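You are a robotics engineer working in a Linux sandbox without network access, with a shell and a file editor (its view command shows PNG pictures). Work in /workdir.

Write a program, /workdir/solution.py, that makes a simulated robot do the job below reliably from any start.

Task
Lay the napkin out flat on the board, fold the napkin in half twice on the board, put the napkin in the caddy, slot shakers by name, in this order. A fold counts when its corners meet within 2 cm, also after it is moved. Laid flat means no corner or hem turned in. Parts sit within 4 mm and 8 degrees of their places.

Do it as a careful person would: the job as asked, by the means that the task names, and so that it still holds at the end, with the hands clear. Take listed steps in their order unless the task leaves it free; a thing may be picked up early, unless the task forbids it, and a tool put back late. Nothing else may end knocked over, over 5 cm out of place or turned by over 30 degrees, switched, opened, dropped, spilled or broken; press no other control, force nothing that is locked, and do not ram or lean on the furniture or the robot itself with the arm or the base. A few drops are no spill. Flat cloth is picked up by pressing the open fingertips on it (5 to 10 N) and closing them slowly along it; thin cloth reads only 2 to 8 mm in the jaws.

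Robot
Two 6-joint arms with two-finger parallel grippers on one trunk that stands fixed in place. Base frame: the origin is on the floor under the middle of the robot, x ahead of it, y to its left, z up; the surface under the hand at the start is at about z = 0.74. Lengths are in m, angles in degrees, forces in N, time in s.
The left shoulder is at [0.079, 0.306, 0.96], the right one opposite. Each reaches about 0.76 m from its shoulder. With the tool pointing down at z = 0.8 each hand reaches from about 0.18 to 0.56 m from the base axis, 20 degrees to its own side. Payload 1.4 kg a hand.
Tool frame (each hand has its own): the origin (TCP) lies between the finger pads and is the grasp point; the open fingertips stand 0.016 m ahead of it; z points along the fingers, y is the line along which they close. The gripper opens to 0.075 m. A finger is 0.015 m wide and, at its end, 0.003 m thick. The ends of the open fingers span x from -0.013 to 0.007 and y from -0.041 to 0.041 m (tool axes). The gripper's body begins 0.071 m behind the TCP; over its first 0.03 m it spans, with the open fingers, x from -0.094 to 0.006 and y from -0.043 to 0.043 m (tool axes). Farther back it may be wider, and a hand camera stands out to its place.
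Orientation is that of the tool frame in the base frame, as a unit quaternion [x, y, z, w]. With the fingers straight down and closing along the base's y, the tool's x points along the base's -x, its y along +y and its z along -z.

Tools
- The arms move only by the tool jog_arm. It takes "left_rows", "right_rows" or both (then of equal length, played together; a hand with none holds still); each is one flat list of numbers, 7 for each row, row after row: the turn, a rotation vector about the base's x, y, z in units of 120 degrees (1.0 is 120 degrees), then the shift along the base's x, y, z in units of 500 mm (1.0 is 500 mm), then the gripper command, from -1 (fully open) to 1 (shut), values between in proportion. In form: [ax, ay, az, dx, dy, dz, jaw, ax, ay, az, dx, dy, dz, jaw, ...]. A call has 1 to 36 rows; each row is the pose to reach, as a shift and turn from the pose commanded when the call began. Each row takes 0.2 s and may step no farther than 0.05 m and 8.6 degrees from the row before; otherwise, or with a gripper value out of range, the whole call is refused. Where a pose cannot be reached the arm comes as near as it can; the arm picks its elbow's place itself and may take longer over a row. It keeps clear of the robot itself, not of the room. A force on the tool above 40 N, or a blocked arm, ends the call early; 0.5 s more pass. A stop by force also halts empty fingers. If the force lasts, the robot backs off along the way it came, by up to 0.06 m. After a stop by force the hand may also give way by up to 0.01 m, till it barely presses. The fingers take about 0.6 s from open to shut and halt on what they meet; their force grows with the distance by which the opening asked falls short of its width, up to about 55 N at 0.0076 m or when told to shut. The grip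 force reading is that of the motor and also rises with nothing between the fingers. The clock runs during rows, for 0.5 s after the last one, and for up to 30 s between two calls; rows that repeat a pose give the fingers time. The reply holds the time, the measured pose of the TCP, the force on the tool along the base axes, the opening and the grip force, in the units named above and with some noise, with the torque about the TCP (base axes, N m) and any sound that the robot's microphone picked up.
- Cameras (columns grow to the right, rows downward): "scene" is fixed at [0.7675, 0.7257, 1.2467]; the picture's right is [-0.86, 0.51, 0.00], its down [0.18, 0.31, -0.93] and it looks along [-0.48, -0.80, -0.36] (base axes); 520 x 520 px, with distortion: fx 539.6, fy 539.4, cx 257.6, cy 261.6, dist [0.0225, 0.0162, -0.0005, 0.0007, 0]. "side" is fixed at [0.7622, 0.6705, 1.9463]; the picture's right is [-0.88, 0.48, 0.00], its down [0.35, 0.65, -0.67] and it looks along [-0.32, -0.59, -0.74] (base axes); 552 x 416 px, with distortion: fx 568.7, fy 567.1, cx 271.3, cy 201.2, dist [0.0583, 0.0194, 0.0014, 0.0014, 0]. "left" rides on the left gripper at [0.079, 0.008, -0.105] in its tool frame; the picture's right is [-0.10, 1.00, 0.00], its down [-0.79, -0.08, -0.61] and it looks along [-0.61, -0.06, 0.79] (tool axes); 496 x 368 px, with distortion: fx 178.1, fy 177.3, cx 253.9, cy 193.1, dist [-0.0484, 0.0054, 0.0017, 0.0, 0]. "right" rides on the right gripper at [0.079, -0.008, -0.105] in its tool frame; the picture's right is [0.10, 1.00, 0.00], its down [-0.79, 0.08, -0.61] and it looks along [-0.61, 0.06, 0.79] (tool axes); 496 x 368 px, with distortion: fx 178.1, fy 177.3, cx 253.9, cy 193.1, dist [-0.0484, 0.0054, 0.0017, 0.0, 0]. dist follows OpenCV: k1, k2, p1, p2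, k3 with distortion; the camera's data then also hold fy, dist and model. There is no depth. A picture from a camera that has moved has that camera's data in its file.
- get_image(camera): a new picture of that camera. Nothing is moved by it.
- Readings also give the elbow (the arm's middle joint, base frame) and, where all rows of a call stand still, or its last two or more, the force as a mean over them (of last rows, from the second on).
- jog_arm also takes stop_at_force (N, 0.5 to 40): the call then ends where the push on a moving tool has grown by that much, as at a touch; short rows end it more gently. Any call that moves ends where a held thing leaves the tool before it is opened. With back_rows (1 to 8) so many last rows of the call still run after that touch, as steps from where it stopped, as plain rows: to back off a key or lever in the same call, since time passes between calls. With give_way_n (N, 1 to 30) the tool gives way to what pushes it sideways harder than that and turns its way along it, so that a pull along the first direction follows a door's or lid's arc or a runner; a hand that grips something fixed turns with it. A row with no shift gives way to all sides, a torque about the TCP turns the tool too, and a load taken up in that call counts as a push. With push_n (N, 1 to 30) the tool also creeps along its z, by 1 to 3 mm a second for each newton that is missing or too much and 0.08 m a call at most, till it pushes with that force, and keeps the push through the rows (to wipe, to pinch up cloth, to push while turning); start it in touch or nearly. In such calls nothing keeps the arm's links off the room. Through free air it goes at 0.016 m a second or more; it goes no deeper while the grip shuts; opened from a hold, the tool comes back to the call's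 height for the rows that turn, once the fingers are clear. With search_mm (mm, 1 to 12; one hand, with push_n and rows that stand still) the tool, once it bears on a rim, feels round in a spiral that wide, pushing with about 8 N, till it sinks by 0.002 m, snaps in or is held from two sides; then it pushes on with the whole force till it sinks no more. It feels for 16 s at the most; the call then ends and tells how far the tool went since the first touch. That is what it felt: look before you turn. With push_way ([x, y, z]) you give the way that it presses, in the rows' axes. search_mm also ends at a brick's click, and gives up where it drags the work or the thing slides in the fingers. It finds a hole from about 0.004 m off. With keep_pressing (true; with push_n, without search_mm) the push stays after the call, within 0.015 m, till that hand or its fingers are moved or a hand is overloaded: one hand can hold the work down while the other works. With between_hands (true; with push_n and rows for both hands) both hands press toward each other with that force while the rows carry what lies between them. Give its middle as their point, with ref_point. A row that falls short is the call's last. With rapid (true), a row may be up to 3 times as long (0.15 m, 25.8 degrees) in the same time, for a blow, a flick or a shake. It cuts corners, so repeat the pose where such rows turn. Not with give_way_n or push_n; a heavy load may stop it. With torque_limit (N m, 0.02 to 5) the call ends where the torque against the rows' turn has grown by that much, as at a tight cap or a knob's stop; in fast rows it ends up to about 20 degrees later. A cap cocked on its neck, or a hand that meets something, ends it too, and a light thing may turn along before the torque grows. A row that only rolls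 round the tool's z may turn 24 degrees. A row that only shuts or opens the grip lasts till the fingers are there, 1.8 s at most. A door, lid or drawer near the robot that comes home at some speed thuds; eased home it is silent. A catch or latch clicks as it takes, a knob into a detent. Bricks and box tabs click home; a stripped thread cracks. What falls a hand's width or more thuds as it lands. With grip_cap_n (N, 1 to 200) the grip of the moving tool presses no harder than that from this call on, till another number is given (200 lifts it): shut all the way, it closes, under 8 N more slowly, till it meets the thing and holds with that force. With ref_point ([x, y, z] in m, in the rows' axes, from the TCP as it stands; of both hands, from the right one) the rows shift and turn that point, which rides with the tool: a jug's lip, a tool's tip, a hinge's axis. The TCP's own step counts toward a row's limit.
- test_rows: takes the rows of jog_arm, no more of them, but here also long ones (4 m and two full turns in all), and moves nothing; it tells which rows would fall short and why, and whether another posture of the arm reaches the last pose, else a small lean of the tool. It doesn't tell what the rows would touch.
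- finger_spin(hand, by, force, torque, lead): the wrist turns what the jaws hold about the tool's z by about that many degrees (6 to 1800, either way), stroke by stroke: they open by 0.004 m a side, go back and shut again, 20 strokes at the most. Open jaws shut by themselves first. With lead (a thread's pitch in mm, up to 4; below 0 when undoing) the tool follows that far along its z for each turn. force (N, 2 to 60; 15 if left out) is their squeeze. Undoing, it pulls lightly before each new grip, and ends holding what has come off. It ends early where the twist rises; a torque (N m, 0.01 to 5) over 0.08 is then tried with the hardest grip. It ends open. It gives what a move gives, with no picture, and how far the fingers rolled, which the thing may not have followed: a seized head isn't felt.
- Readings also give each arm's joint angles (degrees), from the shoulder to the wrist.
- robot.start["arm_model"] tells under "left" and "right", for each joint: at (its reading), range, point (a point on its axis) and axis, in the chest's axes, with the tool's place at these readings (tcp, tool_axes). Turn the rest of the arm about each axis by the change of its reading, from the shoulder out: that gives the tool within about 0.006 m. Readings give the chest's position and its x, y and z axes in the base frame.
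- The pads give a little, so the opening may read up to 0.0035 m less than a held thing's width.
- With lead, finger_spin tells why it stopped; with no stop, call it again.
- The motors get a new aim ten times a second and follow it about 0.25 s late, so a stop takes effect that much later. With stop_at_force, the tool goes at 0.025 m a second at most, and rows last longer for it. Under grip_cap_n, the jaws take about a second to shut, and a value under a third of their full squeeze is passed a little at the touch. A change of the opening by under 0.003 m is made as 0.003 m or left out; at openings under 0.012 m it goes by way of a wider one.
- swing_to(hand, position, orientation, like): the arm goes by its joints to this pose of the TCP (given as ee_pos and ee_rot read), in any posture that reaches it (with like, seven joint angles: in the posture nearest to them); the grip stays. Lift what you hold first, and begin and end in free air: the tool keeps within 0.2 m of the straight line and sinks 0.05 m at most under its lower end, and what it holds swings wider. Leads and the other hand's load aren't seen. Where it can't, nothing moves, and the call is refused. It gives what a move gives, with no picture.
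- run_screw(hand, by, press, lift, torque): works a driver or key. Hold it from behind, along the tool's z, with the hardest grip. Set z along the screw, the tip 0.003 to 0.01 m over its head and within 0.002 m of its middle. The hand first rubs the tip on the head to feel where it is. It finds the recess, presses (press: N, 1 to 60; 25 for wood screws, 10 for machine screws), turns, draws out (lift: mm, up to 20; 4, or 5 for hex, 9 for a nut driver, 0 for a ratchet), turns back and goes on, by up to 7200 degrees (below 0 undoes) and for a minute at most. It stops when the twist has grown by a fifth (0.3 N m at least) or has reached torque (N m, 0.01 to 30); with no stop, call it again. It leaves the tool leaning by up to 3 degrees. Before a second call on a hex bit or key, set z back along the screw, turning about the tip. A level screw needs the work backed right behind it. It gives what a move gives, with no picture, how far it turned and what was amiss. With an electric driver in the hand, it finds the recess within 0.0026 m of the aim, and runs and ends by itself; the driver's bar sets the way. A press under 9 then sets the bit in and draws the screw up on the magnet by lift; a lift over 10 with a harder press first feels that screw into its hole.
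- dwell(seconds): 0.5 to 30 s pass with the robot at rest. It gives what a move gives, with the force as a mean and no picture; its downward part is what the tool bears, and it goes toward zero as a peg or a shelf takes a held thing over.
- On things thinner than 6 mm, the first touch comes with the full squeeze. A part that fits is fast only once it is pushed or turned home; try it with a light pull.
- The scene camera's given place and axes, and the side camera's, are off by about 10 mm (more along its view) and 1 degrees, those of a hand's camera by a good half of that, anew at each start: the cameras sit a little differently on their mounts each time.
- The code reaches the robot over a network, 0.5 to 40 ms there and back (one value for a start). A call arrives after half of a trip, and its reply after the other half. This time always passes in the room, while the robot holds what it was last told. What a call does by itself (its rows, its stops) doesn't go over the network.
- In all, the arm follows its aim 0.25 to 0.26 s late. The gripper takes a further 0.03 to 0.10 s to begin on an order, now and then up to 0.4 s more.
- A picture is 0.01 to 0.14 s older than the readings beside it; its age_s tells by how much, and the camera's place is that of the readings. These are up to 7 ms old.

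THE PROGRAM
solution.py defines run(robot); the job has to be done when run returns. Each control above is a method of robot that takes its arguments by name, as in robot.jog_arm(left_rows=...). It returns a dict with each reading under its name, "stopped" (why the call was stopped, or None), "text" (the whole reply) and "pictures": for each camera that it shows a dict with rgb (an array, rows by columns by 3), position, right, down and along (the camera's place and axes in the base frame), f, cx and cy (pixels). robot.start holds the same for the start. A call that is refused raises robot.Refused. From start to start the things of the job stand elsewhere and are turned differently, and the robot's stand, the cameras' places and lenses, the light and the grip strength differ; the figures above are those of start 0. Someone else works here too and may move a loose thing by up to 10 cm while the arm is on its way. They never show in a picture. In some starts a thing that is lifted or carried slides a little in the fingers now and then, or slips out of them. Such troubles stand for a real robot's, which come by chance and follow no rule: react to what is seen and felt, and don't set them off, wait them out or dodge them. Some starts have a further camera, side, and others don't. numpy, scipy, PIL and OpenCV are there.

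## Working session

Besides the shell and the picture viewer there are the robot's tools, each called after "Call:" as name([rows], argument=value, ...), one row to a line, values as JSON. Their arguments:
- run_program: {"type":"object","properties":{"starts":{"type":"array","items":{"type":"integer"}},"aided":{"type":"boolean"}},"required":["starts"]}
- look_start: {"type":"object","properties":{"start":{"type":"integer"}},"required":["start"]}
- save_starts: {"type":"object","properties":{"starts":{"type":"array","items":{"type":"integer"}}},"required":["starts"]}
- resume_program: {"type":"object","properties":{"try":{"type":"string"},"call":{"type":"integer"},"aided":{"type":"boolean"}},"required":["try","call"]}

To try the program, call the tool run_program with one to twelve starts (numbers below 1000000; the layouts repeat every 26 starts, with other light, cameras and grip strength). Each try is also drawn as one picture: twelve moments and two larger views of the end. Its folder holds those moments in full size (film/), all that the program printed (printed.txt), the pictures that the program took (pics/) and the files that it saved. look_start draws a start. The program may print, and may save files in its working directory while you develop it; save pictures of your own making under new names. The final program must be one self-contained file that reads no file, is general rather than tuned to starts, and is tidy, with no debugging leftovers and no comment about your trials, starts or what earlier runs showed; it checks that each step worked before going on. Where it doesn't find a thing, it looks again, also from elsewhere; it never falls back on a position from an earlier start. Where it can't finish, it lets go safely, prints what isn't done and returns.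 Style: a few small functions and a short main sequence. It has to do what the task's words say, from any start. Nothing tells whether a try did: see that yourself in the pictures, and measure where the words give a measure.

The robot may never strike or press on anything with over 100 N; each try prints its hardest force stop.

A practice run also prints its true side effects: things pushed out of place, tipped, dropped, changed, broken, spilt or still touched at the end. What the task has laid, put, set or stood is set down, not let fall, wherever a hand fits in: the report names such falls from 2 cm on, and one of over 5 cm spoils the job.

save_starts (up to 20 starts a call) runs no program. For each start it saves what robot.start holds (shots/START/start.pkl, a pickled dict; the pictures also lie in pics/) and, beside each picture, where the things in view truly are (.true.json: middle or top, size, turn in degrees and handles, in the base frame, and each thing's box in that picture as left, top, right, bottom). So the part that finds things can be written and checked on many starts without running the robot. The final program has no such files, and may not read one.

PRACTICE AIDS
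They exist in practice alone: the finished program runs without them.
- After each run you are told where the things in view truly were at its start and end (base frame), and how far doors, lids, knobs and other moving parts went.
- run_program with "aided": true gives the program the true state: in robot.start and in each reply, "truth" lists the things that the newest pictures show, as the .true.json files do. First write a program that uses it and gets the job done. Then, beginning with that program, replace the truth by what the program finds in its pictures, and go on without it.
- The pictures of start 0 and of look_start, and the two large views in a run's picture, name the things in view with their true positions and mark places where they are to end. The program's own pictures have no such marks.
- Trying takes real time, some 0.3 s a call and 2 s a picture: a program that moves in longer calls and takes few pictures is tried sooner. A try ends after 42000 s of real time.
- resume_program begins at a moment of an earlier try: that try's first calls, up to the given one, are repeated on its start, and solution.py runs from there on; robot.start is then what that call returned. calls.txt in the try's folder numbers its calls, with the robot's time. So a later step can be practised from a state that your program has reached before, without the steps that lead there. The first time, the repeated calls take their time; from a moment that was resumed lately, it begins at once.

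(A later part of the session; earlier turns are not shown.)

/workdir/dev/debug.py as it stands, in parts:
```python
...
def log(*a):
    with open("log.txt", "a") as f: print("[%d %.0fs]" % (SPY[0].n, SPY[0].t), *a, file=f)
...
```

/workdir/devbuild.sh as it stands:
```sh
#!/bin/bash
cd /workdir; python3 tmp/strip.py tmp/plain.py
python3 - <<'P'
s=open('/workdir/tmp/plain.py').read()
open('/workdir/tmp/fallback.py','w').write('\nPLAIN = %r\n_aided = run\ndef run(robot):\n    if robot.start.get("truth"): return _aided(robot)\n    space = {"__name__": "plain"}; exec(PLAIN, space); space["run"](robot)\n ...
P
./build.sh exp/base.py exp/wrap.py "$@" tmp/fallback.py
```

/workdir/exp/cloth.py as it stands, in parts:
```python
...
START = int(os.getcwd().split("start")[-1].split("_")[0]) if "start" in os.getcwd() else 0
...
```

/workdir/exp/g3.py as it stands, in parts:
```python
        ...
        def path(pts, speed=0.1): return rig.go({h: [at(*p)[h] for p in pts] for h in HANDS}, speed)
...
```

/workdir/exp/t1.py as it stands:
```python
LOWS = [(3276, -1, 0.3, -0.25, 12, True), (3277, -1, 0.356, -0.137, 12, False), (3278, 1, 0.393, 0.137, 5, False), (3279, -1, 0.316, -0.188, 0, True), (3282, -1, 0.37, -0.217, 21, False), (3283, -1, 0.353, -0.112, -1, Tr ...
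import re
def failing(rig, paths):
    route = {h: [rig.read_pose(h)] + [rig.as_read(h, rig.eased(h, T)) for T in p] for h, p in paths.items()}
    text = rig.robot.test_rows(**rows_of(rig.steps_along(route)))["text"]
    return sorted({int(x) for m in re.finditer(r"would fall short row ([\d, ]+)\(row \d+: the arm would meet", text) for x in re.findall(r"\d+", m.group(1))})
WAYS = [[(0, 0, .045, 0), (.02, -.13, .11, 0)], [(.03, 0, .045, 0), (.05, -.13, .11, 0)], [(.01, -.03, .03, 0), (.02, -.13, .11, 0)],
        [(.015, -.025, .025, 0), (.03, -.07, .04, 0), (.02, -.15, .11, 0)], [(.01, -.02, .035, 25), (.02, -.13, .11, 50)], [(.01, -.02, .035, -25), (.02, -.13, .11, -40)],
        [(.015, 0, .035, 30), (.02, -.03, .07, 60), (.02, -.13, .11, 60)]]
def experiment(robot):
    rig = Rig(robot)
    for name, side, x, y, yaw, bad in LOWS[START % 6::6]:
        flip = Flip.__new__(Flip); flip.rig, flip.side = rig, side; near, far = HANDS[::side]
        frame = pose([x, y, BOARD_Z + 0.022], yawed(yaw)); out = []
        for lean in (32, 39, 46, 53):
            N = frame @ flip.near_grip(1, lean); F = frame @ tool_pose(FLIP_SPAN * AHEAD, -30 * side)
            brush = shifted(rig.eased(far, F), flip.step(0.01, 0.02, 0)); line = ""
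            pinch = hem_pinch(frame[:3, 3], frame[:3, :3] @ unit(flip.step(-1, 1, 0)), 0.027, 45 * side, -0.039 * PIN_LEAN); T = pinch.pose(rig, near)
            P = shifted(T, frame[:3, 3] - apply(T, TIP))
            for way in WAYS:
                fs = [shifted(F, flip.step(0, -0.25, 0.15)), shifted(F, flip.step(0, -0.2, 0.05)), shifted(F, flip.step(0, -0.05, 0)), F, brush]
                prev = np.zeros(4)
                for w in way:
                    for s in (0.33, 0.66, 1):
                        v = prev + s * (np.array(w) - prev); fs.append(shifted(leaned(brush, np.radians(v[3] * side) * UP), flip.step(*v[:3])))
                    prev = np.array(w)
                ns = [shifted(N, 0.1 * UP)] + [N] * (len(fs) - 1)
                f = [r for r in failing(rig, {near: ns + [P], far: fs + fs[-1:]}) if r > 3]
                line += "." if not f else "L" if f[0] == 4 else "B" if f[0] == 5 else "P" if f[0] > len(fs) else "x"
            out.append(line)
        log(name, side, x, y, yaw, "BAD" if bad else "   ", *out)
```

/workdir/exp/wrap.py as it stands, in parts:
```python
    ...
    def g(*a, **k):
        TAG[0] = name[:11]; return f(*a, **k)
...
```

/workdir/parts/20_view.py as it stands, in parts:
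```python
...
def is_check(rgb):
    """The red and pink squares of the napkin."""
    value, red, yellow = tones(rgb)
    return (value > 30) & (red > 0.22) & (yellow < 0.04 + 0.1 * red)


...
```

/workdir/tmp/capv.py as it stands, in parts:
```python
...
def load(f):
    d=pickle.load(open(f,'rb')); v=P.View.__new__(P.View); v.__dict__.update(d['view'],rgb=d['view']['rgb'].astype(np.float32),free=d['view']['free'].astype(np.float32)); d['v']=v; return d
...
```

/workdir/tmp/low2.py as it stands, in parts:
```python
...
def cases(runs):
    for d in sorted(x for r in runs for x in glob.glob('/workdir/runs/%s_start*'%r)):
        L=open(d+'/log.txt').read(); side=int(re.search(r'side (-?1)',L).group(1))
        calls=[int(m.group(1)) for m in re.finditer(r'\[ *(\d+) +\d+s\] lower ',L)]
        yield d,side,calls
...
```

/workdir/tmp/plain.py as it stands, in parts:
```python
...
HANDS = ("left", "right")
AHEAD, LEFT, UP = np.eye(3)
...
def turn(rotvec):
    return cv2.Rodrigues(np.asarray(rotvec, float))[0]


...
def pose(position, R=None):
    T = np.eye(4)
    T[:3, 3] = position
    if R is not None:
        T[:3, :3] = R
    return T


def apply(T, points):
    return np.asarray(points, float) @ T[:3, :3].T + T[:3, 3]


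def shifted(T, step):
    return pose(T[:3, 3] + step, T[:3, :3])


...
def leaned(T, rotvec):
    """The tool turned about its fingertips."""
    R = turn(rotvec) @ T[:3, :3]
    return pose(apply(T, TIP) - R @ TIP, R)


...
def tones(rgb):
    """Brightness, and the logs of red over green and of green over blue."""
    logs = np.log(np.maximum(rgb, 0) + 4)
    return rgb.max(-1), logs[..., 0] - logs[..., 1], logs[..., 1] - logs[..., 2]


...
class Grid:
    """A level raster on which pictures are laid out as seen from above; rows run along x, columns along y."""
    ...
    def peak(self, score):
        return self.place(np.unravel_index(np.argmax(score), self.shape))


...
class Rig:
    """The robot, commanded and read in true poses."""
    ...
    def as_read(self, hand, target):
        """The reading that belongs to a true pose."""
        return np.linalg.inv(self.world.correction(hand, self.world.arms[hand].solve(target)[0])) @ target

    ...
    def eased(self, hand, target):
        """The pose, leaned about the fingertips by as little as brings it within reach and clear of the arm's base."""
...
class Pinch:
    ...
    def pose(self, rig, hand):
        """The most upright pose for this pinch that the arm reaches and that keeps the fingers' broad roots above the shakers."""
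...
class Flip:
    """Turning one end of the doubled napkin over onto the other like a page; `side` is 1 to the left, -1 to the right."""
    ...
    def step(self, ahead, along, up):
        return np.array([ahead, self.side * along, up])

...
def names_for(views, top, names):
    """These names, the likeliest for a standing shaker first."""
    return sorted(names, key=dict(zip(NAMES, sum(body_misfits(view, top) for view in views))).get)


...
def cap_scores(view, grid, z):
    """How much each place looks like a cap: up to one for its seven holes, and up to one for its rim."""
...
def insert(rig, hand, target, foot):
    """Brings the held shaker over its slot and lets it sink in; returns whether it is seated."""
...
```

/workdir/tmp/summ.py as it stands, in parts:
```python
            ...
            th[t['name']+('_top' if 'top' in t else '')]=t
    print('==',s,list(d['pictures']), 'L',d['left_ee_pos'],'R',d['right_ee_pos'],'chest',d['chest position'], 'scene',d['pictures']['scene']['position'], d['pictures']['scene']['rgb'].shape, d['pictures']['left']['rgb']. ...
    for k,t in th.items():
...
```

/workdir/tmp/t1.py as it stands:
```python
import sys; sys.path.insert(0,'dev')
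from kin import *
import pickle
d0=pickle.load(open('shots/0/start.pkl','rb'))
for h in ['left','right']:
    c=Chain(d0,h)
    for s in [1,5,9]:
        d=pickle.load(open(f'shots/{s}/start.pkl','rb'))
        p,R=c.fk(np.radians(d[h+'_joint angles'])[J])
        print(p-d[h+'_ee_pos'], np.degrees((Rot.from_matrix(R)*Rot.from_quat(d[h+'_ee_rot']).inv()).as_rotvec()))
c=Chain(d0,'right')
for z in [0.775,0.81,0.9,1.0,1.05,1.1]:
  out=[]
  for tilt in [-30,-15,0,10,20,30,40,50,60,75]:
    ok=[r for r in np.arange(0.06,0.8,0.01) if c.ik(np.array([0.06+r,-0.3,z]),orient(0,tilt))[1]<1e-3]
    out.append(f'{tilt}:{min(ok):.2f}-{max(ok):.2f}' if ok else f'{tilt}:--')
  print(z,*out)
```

```bash
cd /workdir; python3 - <<'P'
import pickle,re,glob
LOWS=eval(open('tmp/lows.txt').read()); res=[]
for d in glob.glob('runs/126_*'):
    s=int(d[-4:]); T=[x[2]['text'] for x in pickle.load(open(d+'/calls.pkl','rb'))]; k=0
    for case in LOWS[s%6::6]:
        out=[]
        for lean in range(4):
            line=''
            for w in range(7):
                t=T[k]; k+=1; n=5+3*(3 if w in(3,6) else 2)
                ms=list(re.finditer(r"would fall short: row ([\d, ]+)\(row \d+: ([^;]*);",t))
                f=sorted({int(x) for m in ms if 'meet' in m.group(2) for x in re.findall(r'\d+',m.group(1))}); g=[r for r in f if r>3]
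                line+='.' if not g else 'e' if f[0]<=3 else 'L' if g[0]==4 else 'B' if g[0]==5 else 'P' if g[0]>n else 'x'
            out.append(line)
        res.append((case[1],case[3],'%d %2d %.3f %6.3f %3d %s'%(case[:5]+('BAD' if case[5] else '   ',)),out))
for r in sorted(res): print(r[2],*r[3])
P
```

```text
3341 -1 0.318 -0.267  19     ....... ....... eeeeeee eeeeeee
3306 -1 0.325 -0.263  20     ....... ....... ....... eeeeeee
3354 -1 0.310 -0.263  18     ....... eeeeeee eeeeeee eeeeeee
3332 -1 0.332 -0.262  20     ....... ....... ....... .......
3276 -1 0.300 -0.250  12 BAD ....... eeeeeee eeeeeee eeeeeee
3289 -1 0.306 -0.249  -1     ....... eeeeeee eeeeeee eeeeeee
3328 -1 0.374 -0.232   4     ....... ....... ....... .......
3302 -1 0.337 -0.231  16     ....... ....... ....... .......
3298 -1 0.327 -0.221   8     ....... ....... ....... eeeeeee
3367 -1 0.274 -0.220  10     ....... eeeeeee eeeeeee .......
3282 -1 0.370 -0.217  21     ....... ....... ....... .......
3350 -1 0.328 -0.202  -7     ....... ....... ....... .......
3314 -1 0.383 -0.201 -12     ....... ....... ....... .......
3377 -1 0.274 -0.197  17     .....P. eeeeeee eeeeeee eeeeeee
3279 -1 0.316 -0.188   0 BAD ....... ....... eeeeeee .......
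3366 -1 0.356 -0.185   6     ....... ....... ....... .......
3287 -1 0.377 -0.179  -2     ....... ....... ....... .......
3331 -1 0.378 -0.179   6     ....... ....... ....... .......
3360 -1 0.352 -0.176  -6     ....... ....... ....... .......
3357 -1 0.350 -0.175  -4     ....... ....... ....... .......
3340 -1 0.350 -0.150   2 BAD .....P. .....P. .....P. .....P.
3334 -1 0.382 -0.148  13     ....... ....... ....... .......
3277 -1 0.356 -0.137  12     ....... ....... ....... .......
3317 -1 0.353 -0.125  10     ....... ....... ....... .......
3283 -1 0.353 -0.112  -1 BAD .....P. .....P. .....P. .....P.
3355 -1 0.331 -0.112 -12     .....P. .....P. .....P. .....P.
3335 -1 0.332 -0.105  -3 BAD .....P. .....P. .....P. .....P.
3329 -1 0.352 -0.100  -2     .....P. .....P. .....P. .....P.
3303 -1 0.362 -0.081 -10     .....P. .....P. .....P. .....P.
3373  1 0.378  0.120  -6 BAD ....... ....... ....... .......
3321  1 0.370  0.134  -3 BAD .....P. .....P. .....P. .....P.
3278  1 0.393  0.137   5     .....P. .....P. .....P. .....P.
3304  1 0.432  0.149   4     .....P. .....P. .....P. .....P.
3356  1 0.392  0.159   5     .....P. .....P. .....P. .....P.
3285  1 0.361  0.183   6 BAD .....P. .....P. .....P. .....P.
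3363  1 0.348  0.190  13     .....P. .....P. eeeeeee eeeeeee
3337  1 0.333  0.192   7     .....P. .....P. .....P. .......
3311  1 0.361  0.196   1     .....P. .....P. .....P. .....P.
3368  1 0.336  0.222  -1     .....P. .....P. .....P. .....P.
3342  1 0.346  0.232 -10     ....... ....... ....... .......
3333  1 0.364  0.284  -3     ....... ....... ....... .......
```

```bash
cd /workdir; python3 - <<'P'
import pickle,glob,re,numpy as np
out=[]
for d in sorted(glob.glob('/workdir/runs/12[2-5]_*')):
    L=open(d+'/log.txt').read(); side=int(re.search(r'side (-?1)',L).group(1))
    m=list(re.finditer(r'\[ *(\d+) +\d+s\] #low ',L))
    if not m: continue
    m=m[-1]; n=int(m.group(1)); seg=L[m.end():m.end()+500]
    if 'meet the other' not in seg: continue
    c=pickle.load(open(d+'/calls.pkl','rb')); r=c[n+1][2]
    print(d[-4:],[ (x[0],'meet' in x[2].get('text','')) for x in c[n:n+4]], np.round(np.subtract(r['left_ee_pos'],r['right_ee_pos'])*1000))
    out.append((int(d[-4:]),side,{h:(r[h+'_ee_pos'],r[h+'_ee_rot']) for h in('left','right')}))
out=[(a,b,{h:([float(x) for x in v[0]],[float(x) for x in v[1]]) for h,v in c.items()}) for a,b,c in out]
src=open('exp/t1.py').read()
src='LOWS = %r\n'%out+src[src.index('import re'):src.index('def experiment')].replace('short row','short: row').replace('rig.as_read(h, rig.eased(h, T))','T')+'''
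def experiment(robot):
    rig = Rig(robot)
    for name, side, poses in LOWS[START % 4::4]:
        flip = Flip.__new__(Flip); flip.rig, flip.side = rig, side; near, far = HANDS[::side]
        N, brush = (pose(poses[h][0], Rotation.from_quat(poses[h][1]).as_matrix()) for h in (near, far)); line = ""
        for way in WAYS[:5] + WAYS[6:]:
            fs = [rig.eased(far, shifted(brush, flip.step(0, -0.25, 0.15))), rig.eased(far, shifted(brush, flip.step(0.01, -0.06, 0))), brush]
            prev = np.zeros(4)
            for w in way:
                for s in (0.5, 1):
                    v = prev + s * (np.array(w) - prev); fs.append(rig.eased(far, shifted(leaned(brush, np.radians(v[3] * side) * UP), flip.step(*v[:3]))))
                prev = np.array(w)
            f = failing(rig, {near: [N] * len(fs), far: fs}); line += " " + ("".join(map(str, f)) or ".")
        log("RES", name, side, line)
'''
open('exp/t2.py','w').write(src)
P
./devbuild.sh exp/t2.py
```

```text
3283 [('jog_arm', False), ('jog_arm', False), ('jog_arm', True), ('jog_arm', True)] [147. -26.  11.]
3285 [('jog_arm', False), ('jog_arm', False), ('jog_arm', True), ('jog_arm', True)] [-100.  -14.   -3.]
3321 [('jog_arm', False), ('jog_arm', False), ('jog_arm', True), ('jog_arm', True)] [-109.   -2.    8.]
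3335 [('jog_arm', False), ('jog_arm', False), ('jog_arm', True), ('jog_arm', True)] [145. -35.  12.]
3340 [('jog_arm', False), ('jog_arm', False), ('jog_arm', True), ('jog_arm', True)] [102.  19. -15.]
3373 [('jog_arm', False), ('jog_arm', False), ('jog_arm', True), ('jog_arm', True)] [-106.    6.    8.]
2126 solution.py
undefined set()
unused []
```

Call:
run_program(starts=[3354,3355,3356,3357], aided=true)

```text
start 3354: the program ran to its end; ended at 1 s after 6 calls; force stops 0; side effects: none; picture: runs/127_start3354/film.png
truly, at the start (base frame, m): napkin middle [0.439, -0.191, 0.775], its own corners [[0.583, -0.25, 0.775], [0.532, -0.058, 0.763], [0.321, -0.192, 0.763], [0.35, -0.325, 0.763]], 45% lying open; board top [0.41, -0.222, 0.762], turned -89.0 degrees; caddy top [0.353, -0.57, 0.746], turned -90.0 degrees; cheese shaker middle [0.553, 0.094, 0.778], turned 83.0 degrees; chili shaker middle [0.3, 0.094, 0.788], turned 155.0 degrees; basil shaker middle [0.451, 0.136, 0.788], turned 156.0 degrees; garlic shaker middle [0.352, 0.026, 0.788], turned -140.0 degrees; fennel shaker middle [0.382, 0.163, 0.788], turned 89.0 degrees; board middle [0.41, -0.222, 0.751], turned -89.0 degrees; caddy middle [0.389, -0.57, 0.755], turned -90.0 degrees; shaker stand middle [0.356, 0.102, 0.753], turned -83.0 degrees
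truly, at the end (base frame, m): napkin middle [0.439, -0.191, 0.775], its own corners [[0.583, -0.25, 0.775], [0.532, -0.058, 0.763], [0.321, -0.192, 0.763], [0.35, -0.325, 0.763]], 45% lying open; board top [0.41, -0.222, 0.762], turned -89.0 degrees; caddy top [0.353, -0.57, 0.746], turned -90.0 degrees; cheese shaker middle [0.553, 0.094, 0.778], turned 83.0 degrees; chili shaker middle [0.3, 0.094, 0.788], turned 155.0 degrees; basil shaker middle [0.451, 0.136, 0.788], turned 156.0 degrees; garlic shaker middle [0.352, 0.026, 0.788], turned -140.0 degrees; fennel shaker middle [0.382, 0.163, 0.788], turned 89.0 degrees; board middle [0.41, -0.222, 0.751], turned -89.0 degrees; caddy middle [0.389, -0.57, 0.755], turned -90.0 degrees; shaker stand middle [0.356, 0.102, 0.753], turned -83.0 degrees

start 3355: the program ran to its end; ended at 1 s after 6 calls; force stops 0; side effects: none; picture: runs/127_start3355/film.png
truly, at the start (base frame, m): napkin middle [0.496, -0.012, 0.775], its own corners [[0.64, -0.062, 0.776], [0.584, 0.123, 0.763], [0.383, -0.027, 0.764], [0.418, -0.154, 0.763]], 43% lying open; board top [0.502, -0.015, 0.762], turned -91.0 degrees; caddy top [0.453, -0.37, 0.746], turned -90.0 degrees; cheese shaker middle [0.559, 0.274, 0.788], turned -91.0 degrees; chili shaker middle [0.401, 0.349, 0.788], turned -55.0 degrees; basil shaker middle [0.656, 0.322, 0.778], turned 171.0 degrees; garlic shaker middle [0.388, 0.241, 0.788], turned -71.0 degrees; fennel shaker middle [0.476, 0.354, 0.788], turned 112.0 degrees; board middle [0.502, -0.015, 0.751], turned -91.0 degrees; shaker stand middle [0.47, 0.316, 0.753], turned -91.0 degrees; caddy middle [0.489, -0.37, 0.755], turned -90.0 degrees
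truly, at the end (base frame, m): napkin middle [0.496, -0.012, 0.775], its own corners [[0.64, -0.062, 0.776], [0.584, 0.123, 0.763], [0.383, -0.027, 0.764], [0.418, -0.154, 0.763]], 43% lying open; board top [0.502, -0.015, 0.762], turned -91.0 degrees; caddy top [0.453, -0.37, 0.746], turned -90.0 degrees; cheese shaker middle [0.559, 0.274, 0.788], turned -91.0 degrees; chili shaker middle [0.401, 0.349, 0.788], turned -55.0 degrees; basil shaker middle [0.656, 0.322, 0.778], turned 171.0 degrees; garlic shaker middle [0.388, 0.241, 0.788], turned -71.0 degrees; fennel shaker middle [0.476, 0.354, 0.788], turned 112.0 degrees; board middle [0.502, -0.015, 0.751], turned -91.0 degrees; shaker stand middle [0.47, 0.316, 0.753], turned -91.0 degrees; caddy middle [0.489, -0.37, 0.755], turned -90.0 degrees

start 3356: the program ran to its end; ended at 1 s after 12 calls; force stops 0; side effects: none; picture: runs/127_start3356/film.png
truly, at the start (base frame, m): napkin middle [0.481, 0.127, 0.775], its own corners [[0.637, 0.094, 0.763], [0.554, 0.27, 0.763], [0.365, 0.101, 0.765], [0.424, -0.023, 0.763]], 45% lying open; board top [0.515, 0.082, 0.762], turned -90.0 degrees; caddy top [0.453, -0.27, 0.746], turned -90.0 degrees; cheese shaker middle [0.625, 0.341, 0.788], turned 95.0 degrees; chili shaker middle [0.319, 0.401, 0.778], turned -155.0 degrees; basil shaker middle [0.598, 0.429, 0.788], turned 10.0 degrees; garlic shaker middle [0.419, 0.372, 0.788], turned -5.0 degrees; fennel shaker middle [0.486, 0.45, 0.788], turned 114.0 degrees; board middle [0.515, 0.082, 0.751], turned -90.0 degrees; caddy middle [0.489, -0.27, 0.755], turned -90.0 degrees; shaker stand middle [0.518, 0.405, 0.753], turned -88.0 degrees
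truly, at the end (base frame, m): napkin middle [0.481, 0.127, 0.775], its own corners [[0.637, 0.094, 0.763], [0.554, 0.27, 0.763], [0.365, 0.101, 0.765], [0.424, -0.023, 0.763]], 45% lying open; board top [0.515, 0.082, 0.762], turned -90.0 degrees; caddy top [0.453, -0.27, 0.746], turned -90.0 degrees; cheese shaker middle [0.625, 0.341, 0.788], turned 95.0 degrees; chili shaker middle [0.319, 0.401, 0.778], turned -155.0 degrees; basil shaker middle [0.598, 0.429, 0.788], turned 10.0 degrees; garlic shaker middle [0.419, 0.372, 0.788], turned -5.0 degrees; fennel shaker middle [0.486, 0.45, 0.788], turned 114.0 degrees; board middle [0.515, 0.082, 0.751], turned -90.0 degrees; caddy middle [0.489, -0.27, 0.755], turned -90.0 degrees; shaker stand middle [0.518, 0.405, 0.753], turned -88.0 degrees

start 3357: the program ran to its end; ended at 2 s after 12 calls; force stops 0; side effects: none; picture: runs/127_start3357/film.png
truly, at the start (base frame, m): napkin middle [0.457, -0.03, 0.777], its own corners [[0.617, -0.03, 0.776], [0.494, 0.124, 0.763], [0.33, -0.081, 0.767], [0.425, -0.174, 0.763]], 41% lying open; board top [0.463, -0.058, 0.762], turned -92.0 degrees; caddy top [0.403, -0.42, 0.746], turned -90.0 degrees; cheese shaker middle [0.551, 0.263, 0.788], turned -9.0 degrees; chili shaker middle [0.356, 0.306, 0.788], turned -79.0 degrees; basil shaker middle [0.509, 0.315, 0.788], turned 32.0 degrees; garlic shaker middle [0.33, 0.196, 0.788], turned 52.0 degrees; fennel shaker middle [0.422, 0.328, 0.788], turned -25.0 degrees; board middle [0.463, -0.058, 0.751], turned -92.0 degrees; shaker stand middle [0.432, 0.283, 0.753], turned -79.0 degrees; caddy middle [0.439, -0.42, 0.755], turned -90.0 degrees
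truly, at the end (base frame, m): napkin middle [0.457, -0.03, 0.777], its own corners [[0.617, -0.03, 0.776], [0.494, 0.124, 0.763], [0.33, -0.081, 0.767], [0.425, -0.174, 0.763]], 41% lying open; board top [0.463, -0.058, 0.762], turned -92.0 degrees; caddy top [0.403, -0.42, 0.746], turned -90.0 degrees; cheese shaker middle [0.551, 0.263, 0.788], turned -9.0 degrees; chili shaker middle [0.356, 0.306, 0.788], turned -79.0 degrees; basil shaker middle [0.509, 0.315, 0.788], turned 32.0 degrees; garlic shaker middle [0.33, 0.196, 0.788], turned 52.0 degrees; fennel shaker middle [0.422, 0.328, 0.788], turned -25.0 degrees; board middle [0.463, -0.058, 0.751], turned -92.0 degrees; shaker stand middle [0.432, 0.283, 0.753], turned -79.0 degrees; caddy middle [0.439, -0.42, 0.755], turned -90.0 degrees
```

```bash
cd /workdir; grep -h "RES\|Error" runs/127_*/log.txt
```

```text
[6 0s] RES 3321 1  . . . . . .
[6 0s] RES 3335 -1  67 . . . . .
[6 0s] RES 3283 -1  . . . . . .
[12 0s] RES 3340 -1  . . . . . .
[6 0s] RES 3285 1  . . . . . .
[12 0s] RES 3373 1  . . . . . .
```

```bash
cd /workdir; sed -n 120,135p parts/20_view.py; cat > tmp/chk.py <<'P'
import sys,pickle,glob,cv2,numpy as np
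sys.path.insert(0,'/workdir/tmp')
from capv import P
ims=[]
for d in sorted(glob.glob('/workdir/runs/125_*')):
    import re
    L=open(d+'/log.txt').read(); cp=sorted(glob.glob(d+'/cp*.pkl'))[0]; whites=pickle.load(open(cp,'rb'))[0]['whites']
    m=re.search(r'\[(\d+) \d+s\] #carried',L); n=int(m.group(1)); c=pickle.load(open(d+'/calls.pkl','rb'))
    k=[i for i in range(n,len(c)) if c[i][0]=='get_image' and c[i][1]['camera']!='scene'][0]; cam=c[k][1]['camera']
    fs=sorted(glob.glob(d+'/pics/*_%s.png'%cam)); idx=sum(1 for x in c[:k+1] if x[0]=='get_image' and x[1]['camera']==cam)
    import json
    t=c[k][2].get('t'); f=[f for f in fs if True]
    pos=c[k][2]
    # match by camera position
    best=None
    for g in fs:
        j=json.load(open(g[:-3]+'json')); 
        if int(g.split('/')[-1][:3])>=k and np.linalg.norm(np.subtract(j['position'],pos[cam+'_ee_pos']))<0.14 and abs(int(g.split('/')[-1][:3])-k)<60:
            e=abs(np.linalg.norm(np.subtract(j['position'],pos[cam+'_ee_pos']))-0.1316)
            if best is None or e<best[0]: best=(e,g)
    if not best: continue
    rgb=cv2.imread(best[1])[...,::-1].astype(np.float32)/whites[cam]; ch=P.is_check(rgb)
    im=np.clip(rgb,0,255).astype(np.uint8)[...,::-1].copy(); im[ch]=(0,255,0); cv2.putText(im,d[-4:]+' '+str(np.round(whites[cam],2)),(3,14),0,0.5,(0,255,255),1); ims.append(im[:260])
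while len(ims)%3: ims.append(ims[0]*0)
cv2.imwrite('/workdir/tmp/m.png',np.vstack([np.hstack(ims[i:i+3]) for i in range(0,len(ims),3)]))
P
python3 tmp/chk.py
```

```text
        return np.ones(3, np.float32)
    rgb = rgb[rgb[:, 1] >= np.percentile(rgb[:, 1], 60)]
    return np.median(rgb / rgb[:, 1:2], axis=0).astype(np.float32)


def find_checks(views):
    """The rough middle of the napkin: the place where red and white squares lie thickest together."""
    grid, score = Grid((0.45, 0), (0.8, 1.6), 0.004), 0
    for view in views:
        rgb, seen = grid.picture(view, BOARD_Z + 0.01)
        red, white = (ndimage.uniform_filter(1.0 * (seen & test(rgb)), 8) for test in (is_check, is_table))
        score = score + ndimage.gaussian_filter(red * white, 14)
    return grid.peak(score) if score.max() > 0.02 else None


def find_rectangle(views, belongs, size, near, within):undefined set()
unused []
Traceback (most recent call last):
  File "/workdir/tmp/chk.py", line 18, in <module>
    if int(g.split('/')[-1][:3])>=k and np.linalg.norm(np.subtract(j['position'],pos[cam+'_ee_pos']))<0.14 and abs(int(g.split('/')[-1][:3])-k)<60:
                                                                                 ~~~^^^^^^^^^^^^^^^
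KeyError: 'right_ee_pos'
```

View /workdir/tmp/m.png

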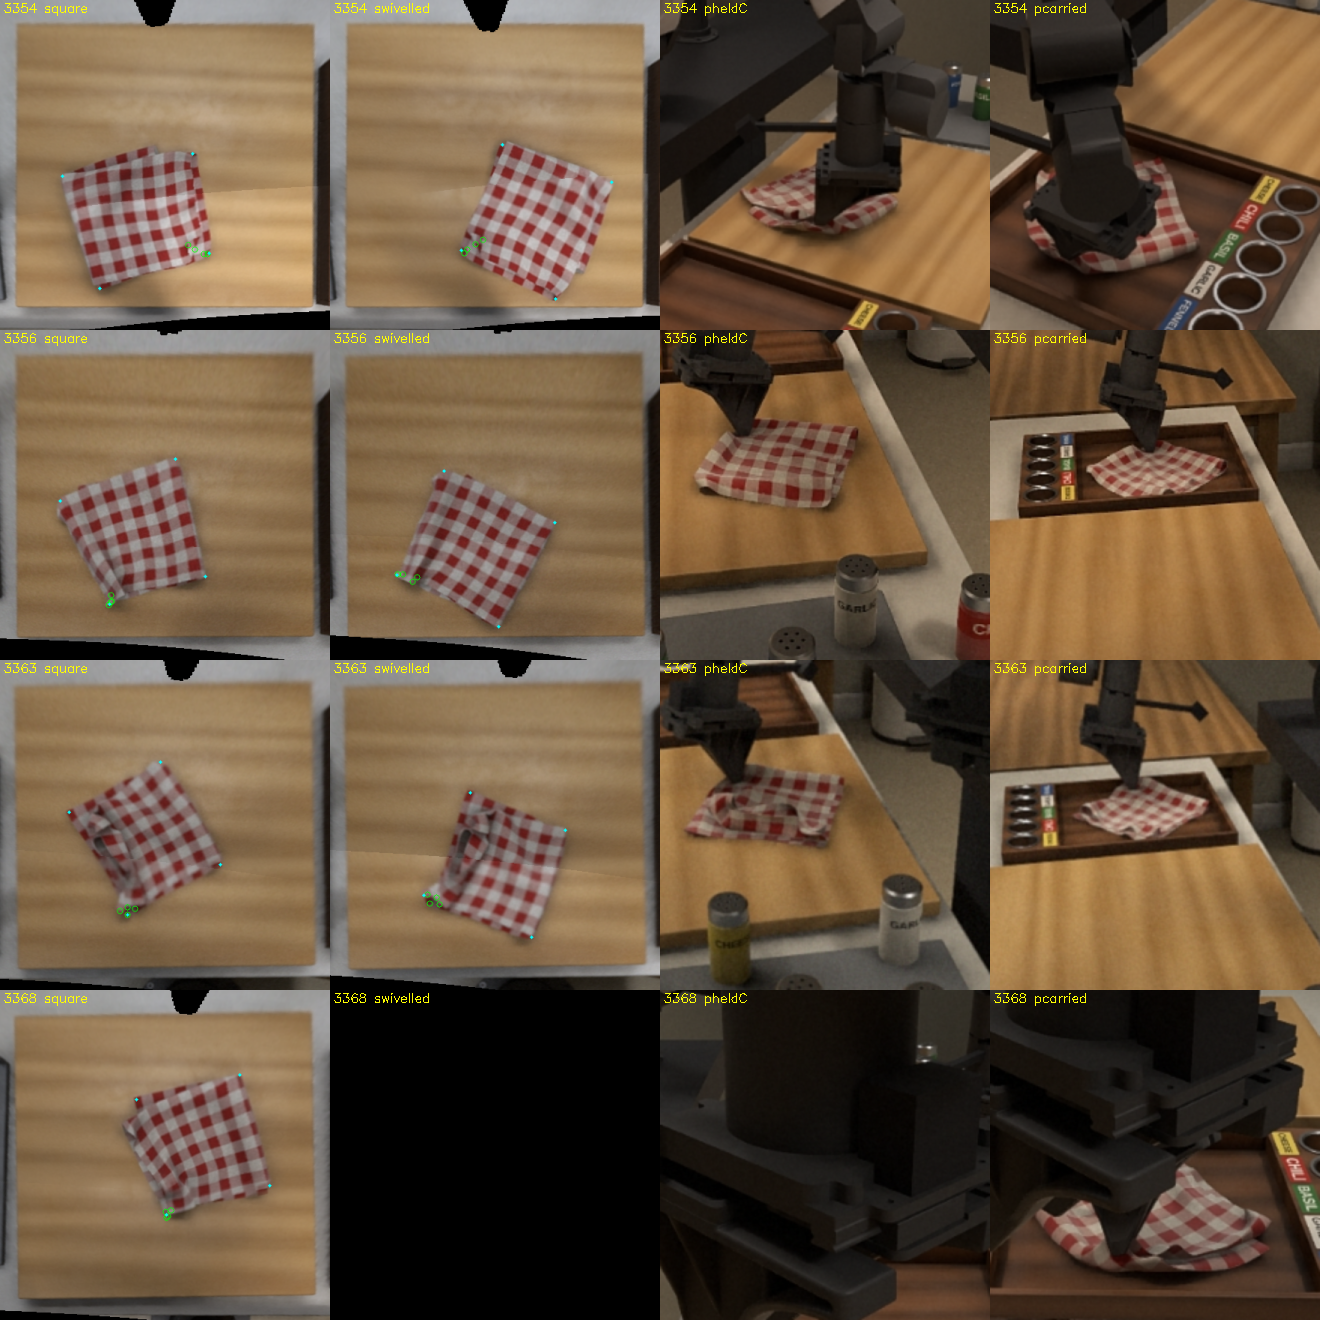

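```bash
cd /workdir; cat > tmp/chk.py <<'P'
import sys,pickle,glob,cv2,numpy as np
sys.path.insert(0,'/workdir/tmp')
from capv import P
d='/workdir/runs/125_start3377'; whites=pickle.load(open(sorted(glob.glob(d+'/cp*.pkl'))[0],'rb'))[0]['whites']; print(whites)
fs=sorted(glob.glob(d+'/pics/*_right.png')); ims=[]
for f in [fs[0],fs[3],fs[-4]]+fs[-3:]:
    rgb=cv2.imread(f)[...,::-1].astype(np.float32)/whites['right']; ch=P.is_check(rgb)
    im=np.clip(rgb*1.3,0,255).astype(np.uint8)[...,::-1].copy(); im[ch]=(0,255,0); ims.append(im)
    v,r,y=P.tones(rgb); print(f[-13:], np.round([np.median(r[ch]),np.median(y[ch])],2), ch.sum())
rgb=cv2.imread(fs[-2])[...,::-1].astype(np.float32)/whites['right']; v,r,y=P.tones(rgb)
for u in [(243,82),(255,120),(268,150),(330,30),(100,200),(150,100),(215,60)]: print(u,rgb[u[1],u[0]].round(),np.round([r[u[1],u[0]],y[u[1],u[0]]],2))
cv2.imwrite('/workdir/tmp/m.png',np.vstack([np.hstack(ims[i:i+3]) for i in range(0,len(ims),3)]))
P
python3 tmp/chk.py
```

```text
{'scene': array([1.0451932, 1.       , 0.8761607], dtype=float32), 'right': array([1.2543467, 1.       , 0.7687767], dtype=float32), 'left': array([1.0757842, 1.       , 0.8387111], dtype=float32), 'side': array([1.1125813 , 1.        , 0.83468455], dtype=float32)}
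000_right.png [0.32 0.03] 3145
006_right.png [0.32 0.03] 4530
412_right.png [0.31 0.04] 3954
415_right.png [0.35 0.04] 7358
435_right.png [0.29 0.04] 4739
437_right.png [0.32 0.04] 3896
(243, 82) [123.  92.  91.] [0.28 0.01]
(255, 120) [120.  95.  90.] [0.23 0.05]
(268, 150) [77. 25. 18.] [1.02 0.27]
(330, 30) [70. 54. 47.] [0.25 0.13]
(100, 200) [86. 66. 46.] [0.25 0.35]
(150, 100) [139. 138. 138.] [0.01 0.  ]
(215, 60) [120.  76.  73.] [0.44 0.04]undefined set()
unused []
```

View /workdir/tmp/m.png

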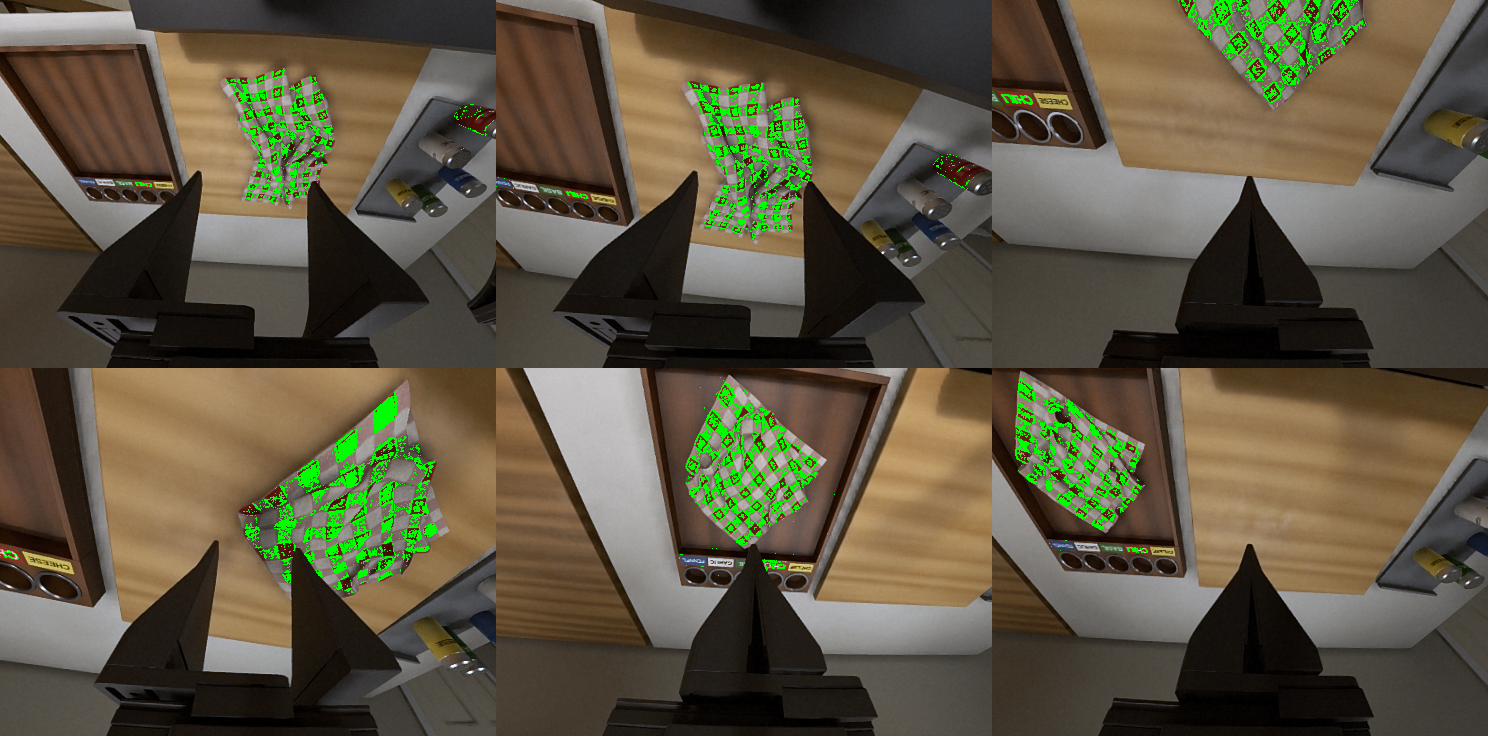

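```bash
cd /workdir; cat > tmp/sl.py <<'P'
import sys,pickle,glob,cv2,re,numpy as np
sys.path.insert(0,'/workdir/tmp')
from capv import P,load
for d in sorted(glob.glob('/workdir/runs/12[45]_*')):
    L=open(d+'/log.txt').read()
    m=re.search(r'\[(\d+) \d+s\] unslotted (.*)',L)
    if not m: continue
    n=int(m.group(1)); fs=[f for f in sorted(glob.glob(d+'/v*.pkl')) if int(f[-7:-4])<=n][-2:]; D=[load(f) for f in fs]; V=[x['v'] for x in D]
    st=D[-1]['state']; F=P.pose([st[43],st[44],P.TABLE_Z],P.turn(st[45]*P.UP)); out=[]
    for foot in P.SLOT_FEET:
        top=P.apply(F,foot+P.SHAKER_HEIGHT*P.UP); s=[]
        for v in V:
            g=P.Grid(top,(0.1,0.1),0.0005); sc=P.cap_scores(v,g,top[2]); r=np.linalg.norm(g.xy-top[:2],axis=-1); a=sc*(r<0.025)
            s.append('%3d/%2d'%(100*(sc*(r<0.008)).max(),1000*np.linalg.norm(g.peak(a)-top[:2])))
        out.append(P.names_for(V,top,P.NAMES)[0][:3]+' '.join(s))
    print(d[-4:],' | '.join(out),m.group(2))
P
python3 tmp/sl.py
```

```text
3329 che169/ 3 135/ 2 | chi167/ 3 162/ 2 | bas161/ 3 161/ 1 | gar147/ 3 160/ 1 | fen145/ 4 141/ 2 []
3331 che164/ 1 156/ 1 | chi159/ 2 170/ 2 | bas169/ 2 169/ 3 | gar159/ 3 162/ 3 | fen151/ 3 160/ 3 []
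3332 che180/ 1 167/ 2 | chi159/ 0 162/ 1 | bas161/ 2 163/ 3 | gar162/ 2 157/ 3 | fen146/ 3 131/ 3 []
3333 che165/ 2 186/ 1 | chi167/ 2 181/ 1 | bas165/ 2 180/ 1 | gar170/ 3 179/ 2 | fen162/ 2 177/ 1 []
3335 che176/ 1 184/ 2 | chi165/ 2 177/ 2 | bas168/ 3 182/ 3 | gar167/ 2 157/ 2 | fen155/ 2 169/ 3 []
3337 che166/ 2 165/ 2 | chi164/ 2 158/ 2 | bas166/ 2 159/ 2 | gar161/ 2 160/ 2 | fen147/ 2 168/ 2 []
3340 che160/ 1 124/ 1 | chi158/ 1 138/ 2 | bas143/ 3 130/ 4 | gar134/ 1 125/ 2 | fen115/ 4  84/ 4 []
3341 che165/ 3 153/ 4 | chi161/ 1 158/ 2 | bas149/ 2 154/ 3 | gar126/ 4 139/ 3 | fen130/ 4 101/ 3 []
3342 che172/ 1 183/ 1 | chi164/ 3 174/ 1 | bas169/ 1 174/ 1 | gar167/ 2 165/ 1 | fen161/ 3 168/ 1 []
3350 che164/ 3 168/ 3 | chi156/ 3 166/ 3 | bas166/ 3 165/ 3 | gar154/ 2 161/ 1 | fen135/ 3 147/ 3 []
3354 che167/ 1 160/ 1 | chi165/ 2 169/ 2 | bas162/ 3 165/ 3 | gar143/ 2 156/ 2 | fen145/ 4 136/ 3 []
3355 che171/ 1 140/ 1 | chi169/ 3 163/ 3 | bas164/ 4 160/ 3 | gar154/ 3 161/ 2 | fen153/ 3 146/ 2 []
3356 che155/ 2 136/ 3 | chi158/ 2 155/ 1 | bas155/ 3 158/ 3 | gar 47/19  49/24 | fen125/ 3 149/ 2 ['garlic']
3357 che165/ 1 156/ 2 | chi160/ 2 170/ 3 | bas169/ 2 170/ 3 | gar161/ 2 163/ 3 | fen153/ 3 157/ 3 []
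3359 che165/ 1 179/ 1 | chi158/ 1 169/ 1 | bas159/ 1 167/ 1 | gar160/ 2 176/ 2 | fen165/ 2 178/ 2 []
3360 che160/ 3 153/ 3 | chi160/ 3 162/ 3 | bas151/ 3 161/ 3 | gar126/ 3 158/ 3 | fen123/ 4 134/ 4 []
3363 che158/ 3 157/ 2 | chi160/ 3 155/ 3 | bas151/ 3 152/ 2 | gar146/ 3 151/ 2 | fen128/ 3 159/ 2 []
3366 che139/ 2  97/ 3 | chi133/ 3 106/ 4 | bas 99/ 3 109/ 3 | gar 97/ 4  93/ 3 | fen 73/ 2  84/ 2 ['garlic', 'fennel']
3367 che162/ 1 160/ 1 | chi162/ 1 161/ 1 | bas142/ 3 156/ 3 | gar127/ 4 140/ 2 | fen127/ 3 125/ 2 []
3368 che179/ 1 183/ 0 | chi168/ 2 174/ 1 | bas170/ 1 178/ 1 | gar166/ 1 167/ 0 | fen165/ 2 171/ 1 []
3373 che161/ 2 170/ 2 | chi159/ 2 163/ 2 | bas168/ 2 166/ 2 | gar163/ 2 165/ 2 | fen154/ 1 169/ 1 []undefined set()
unused []
```

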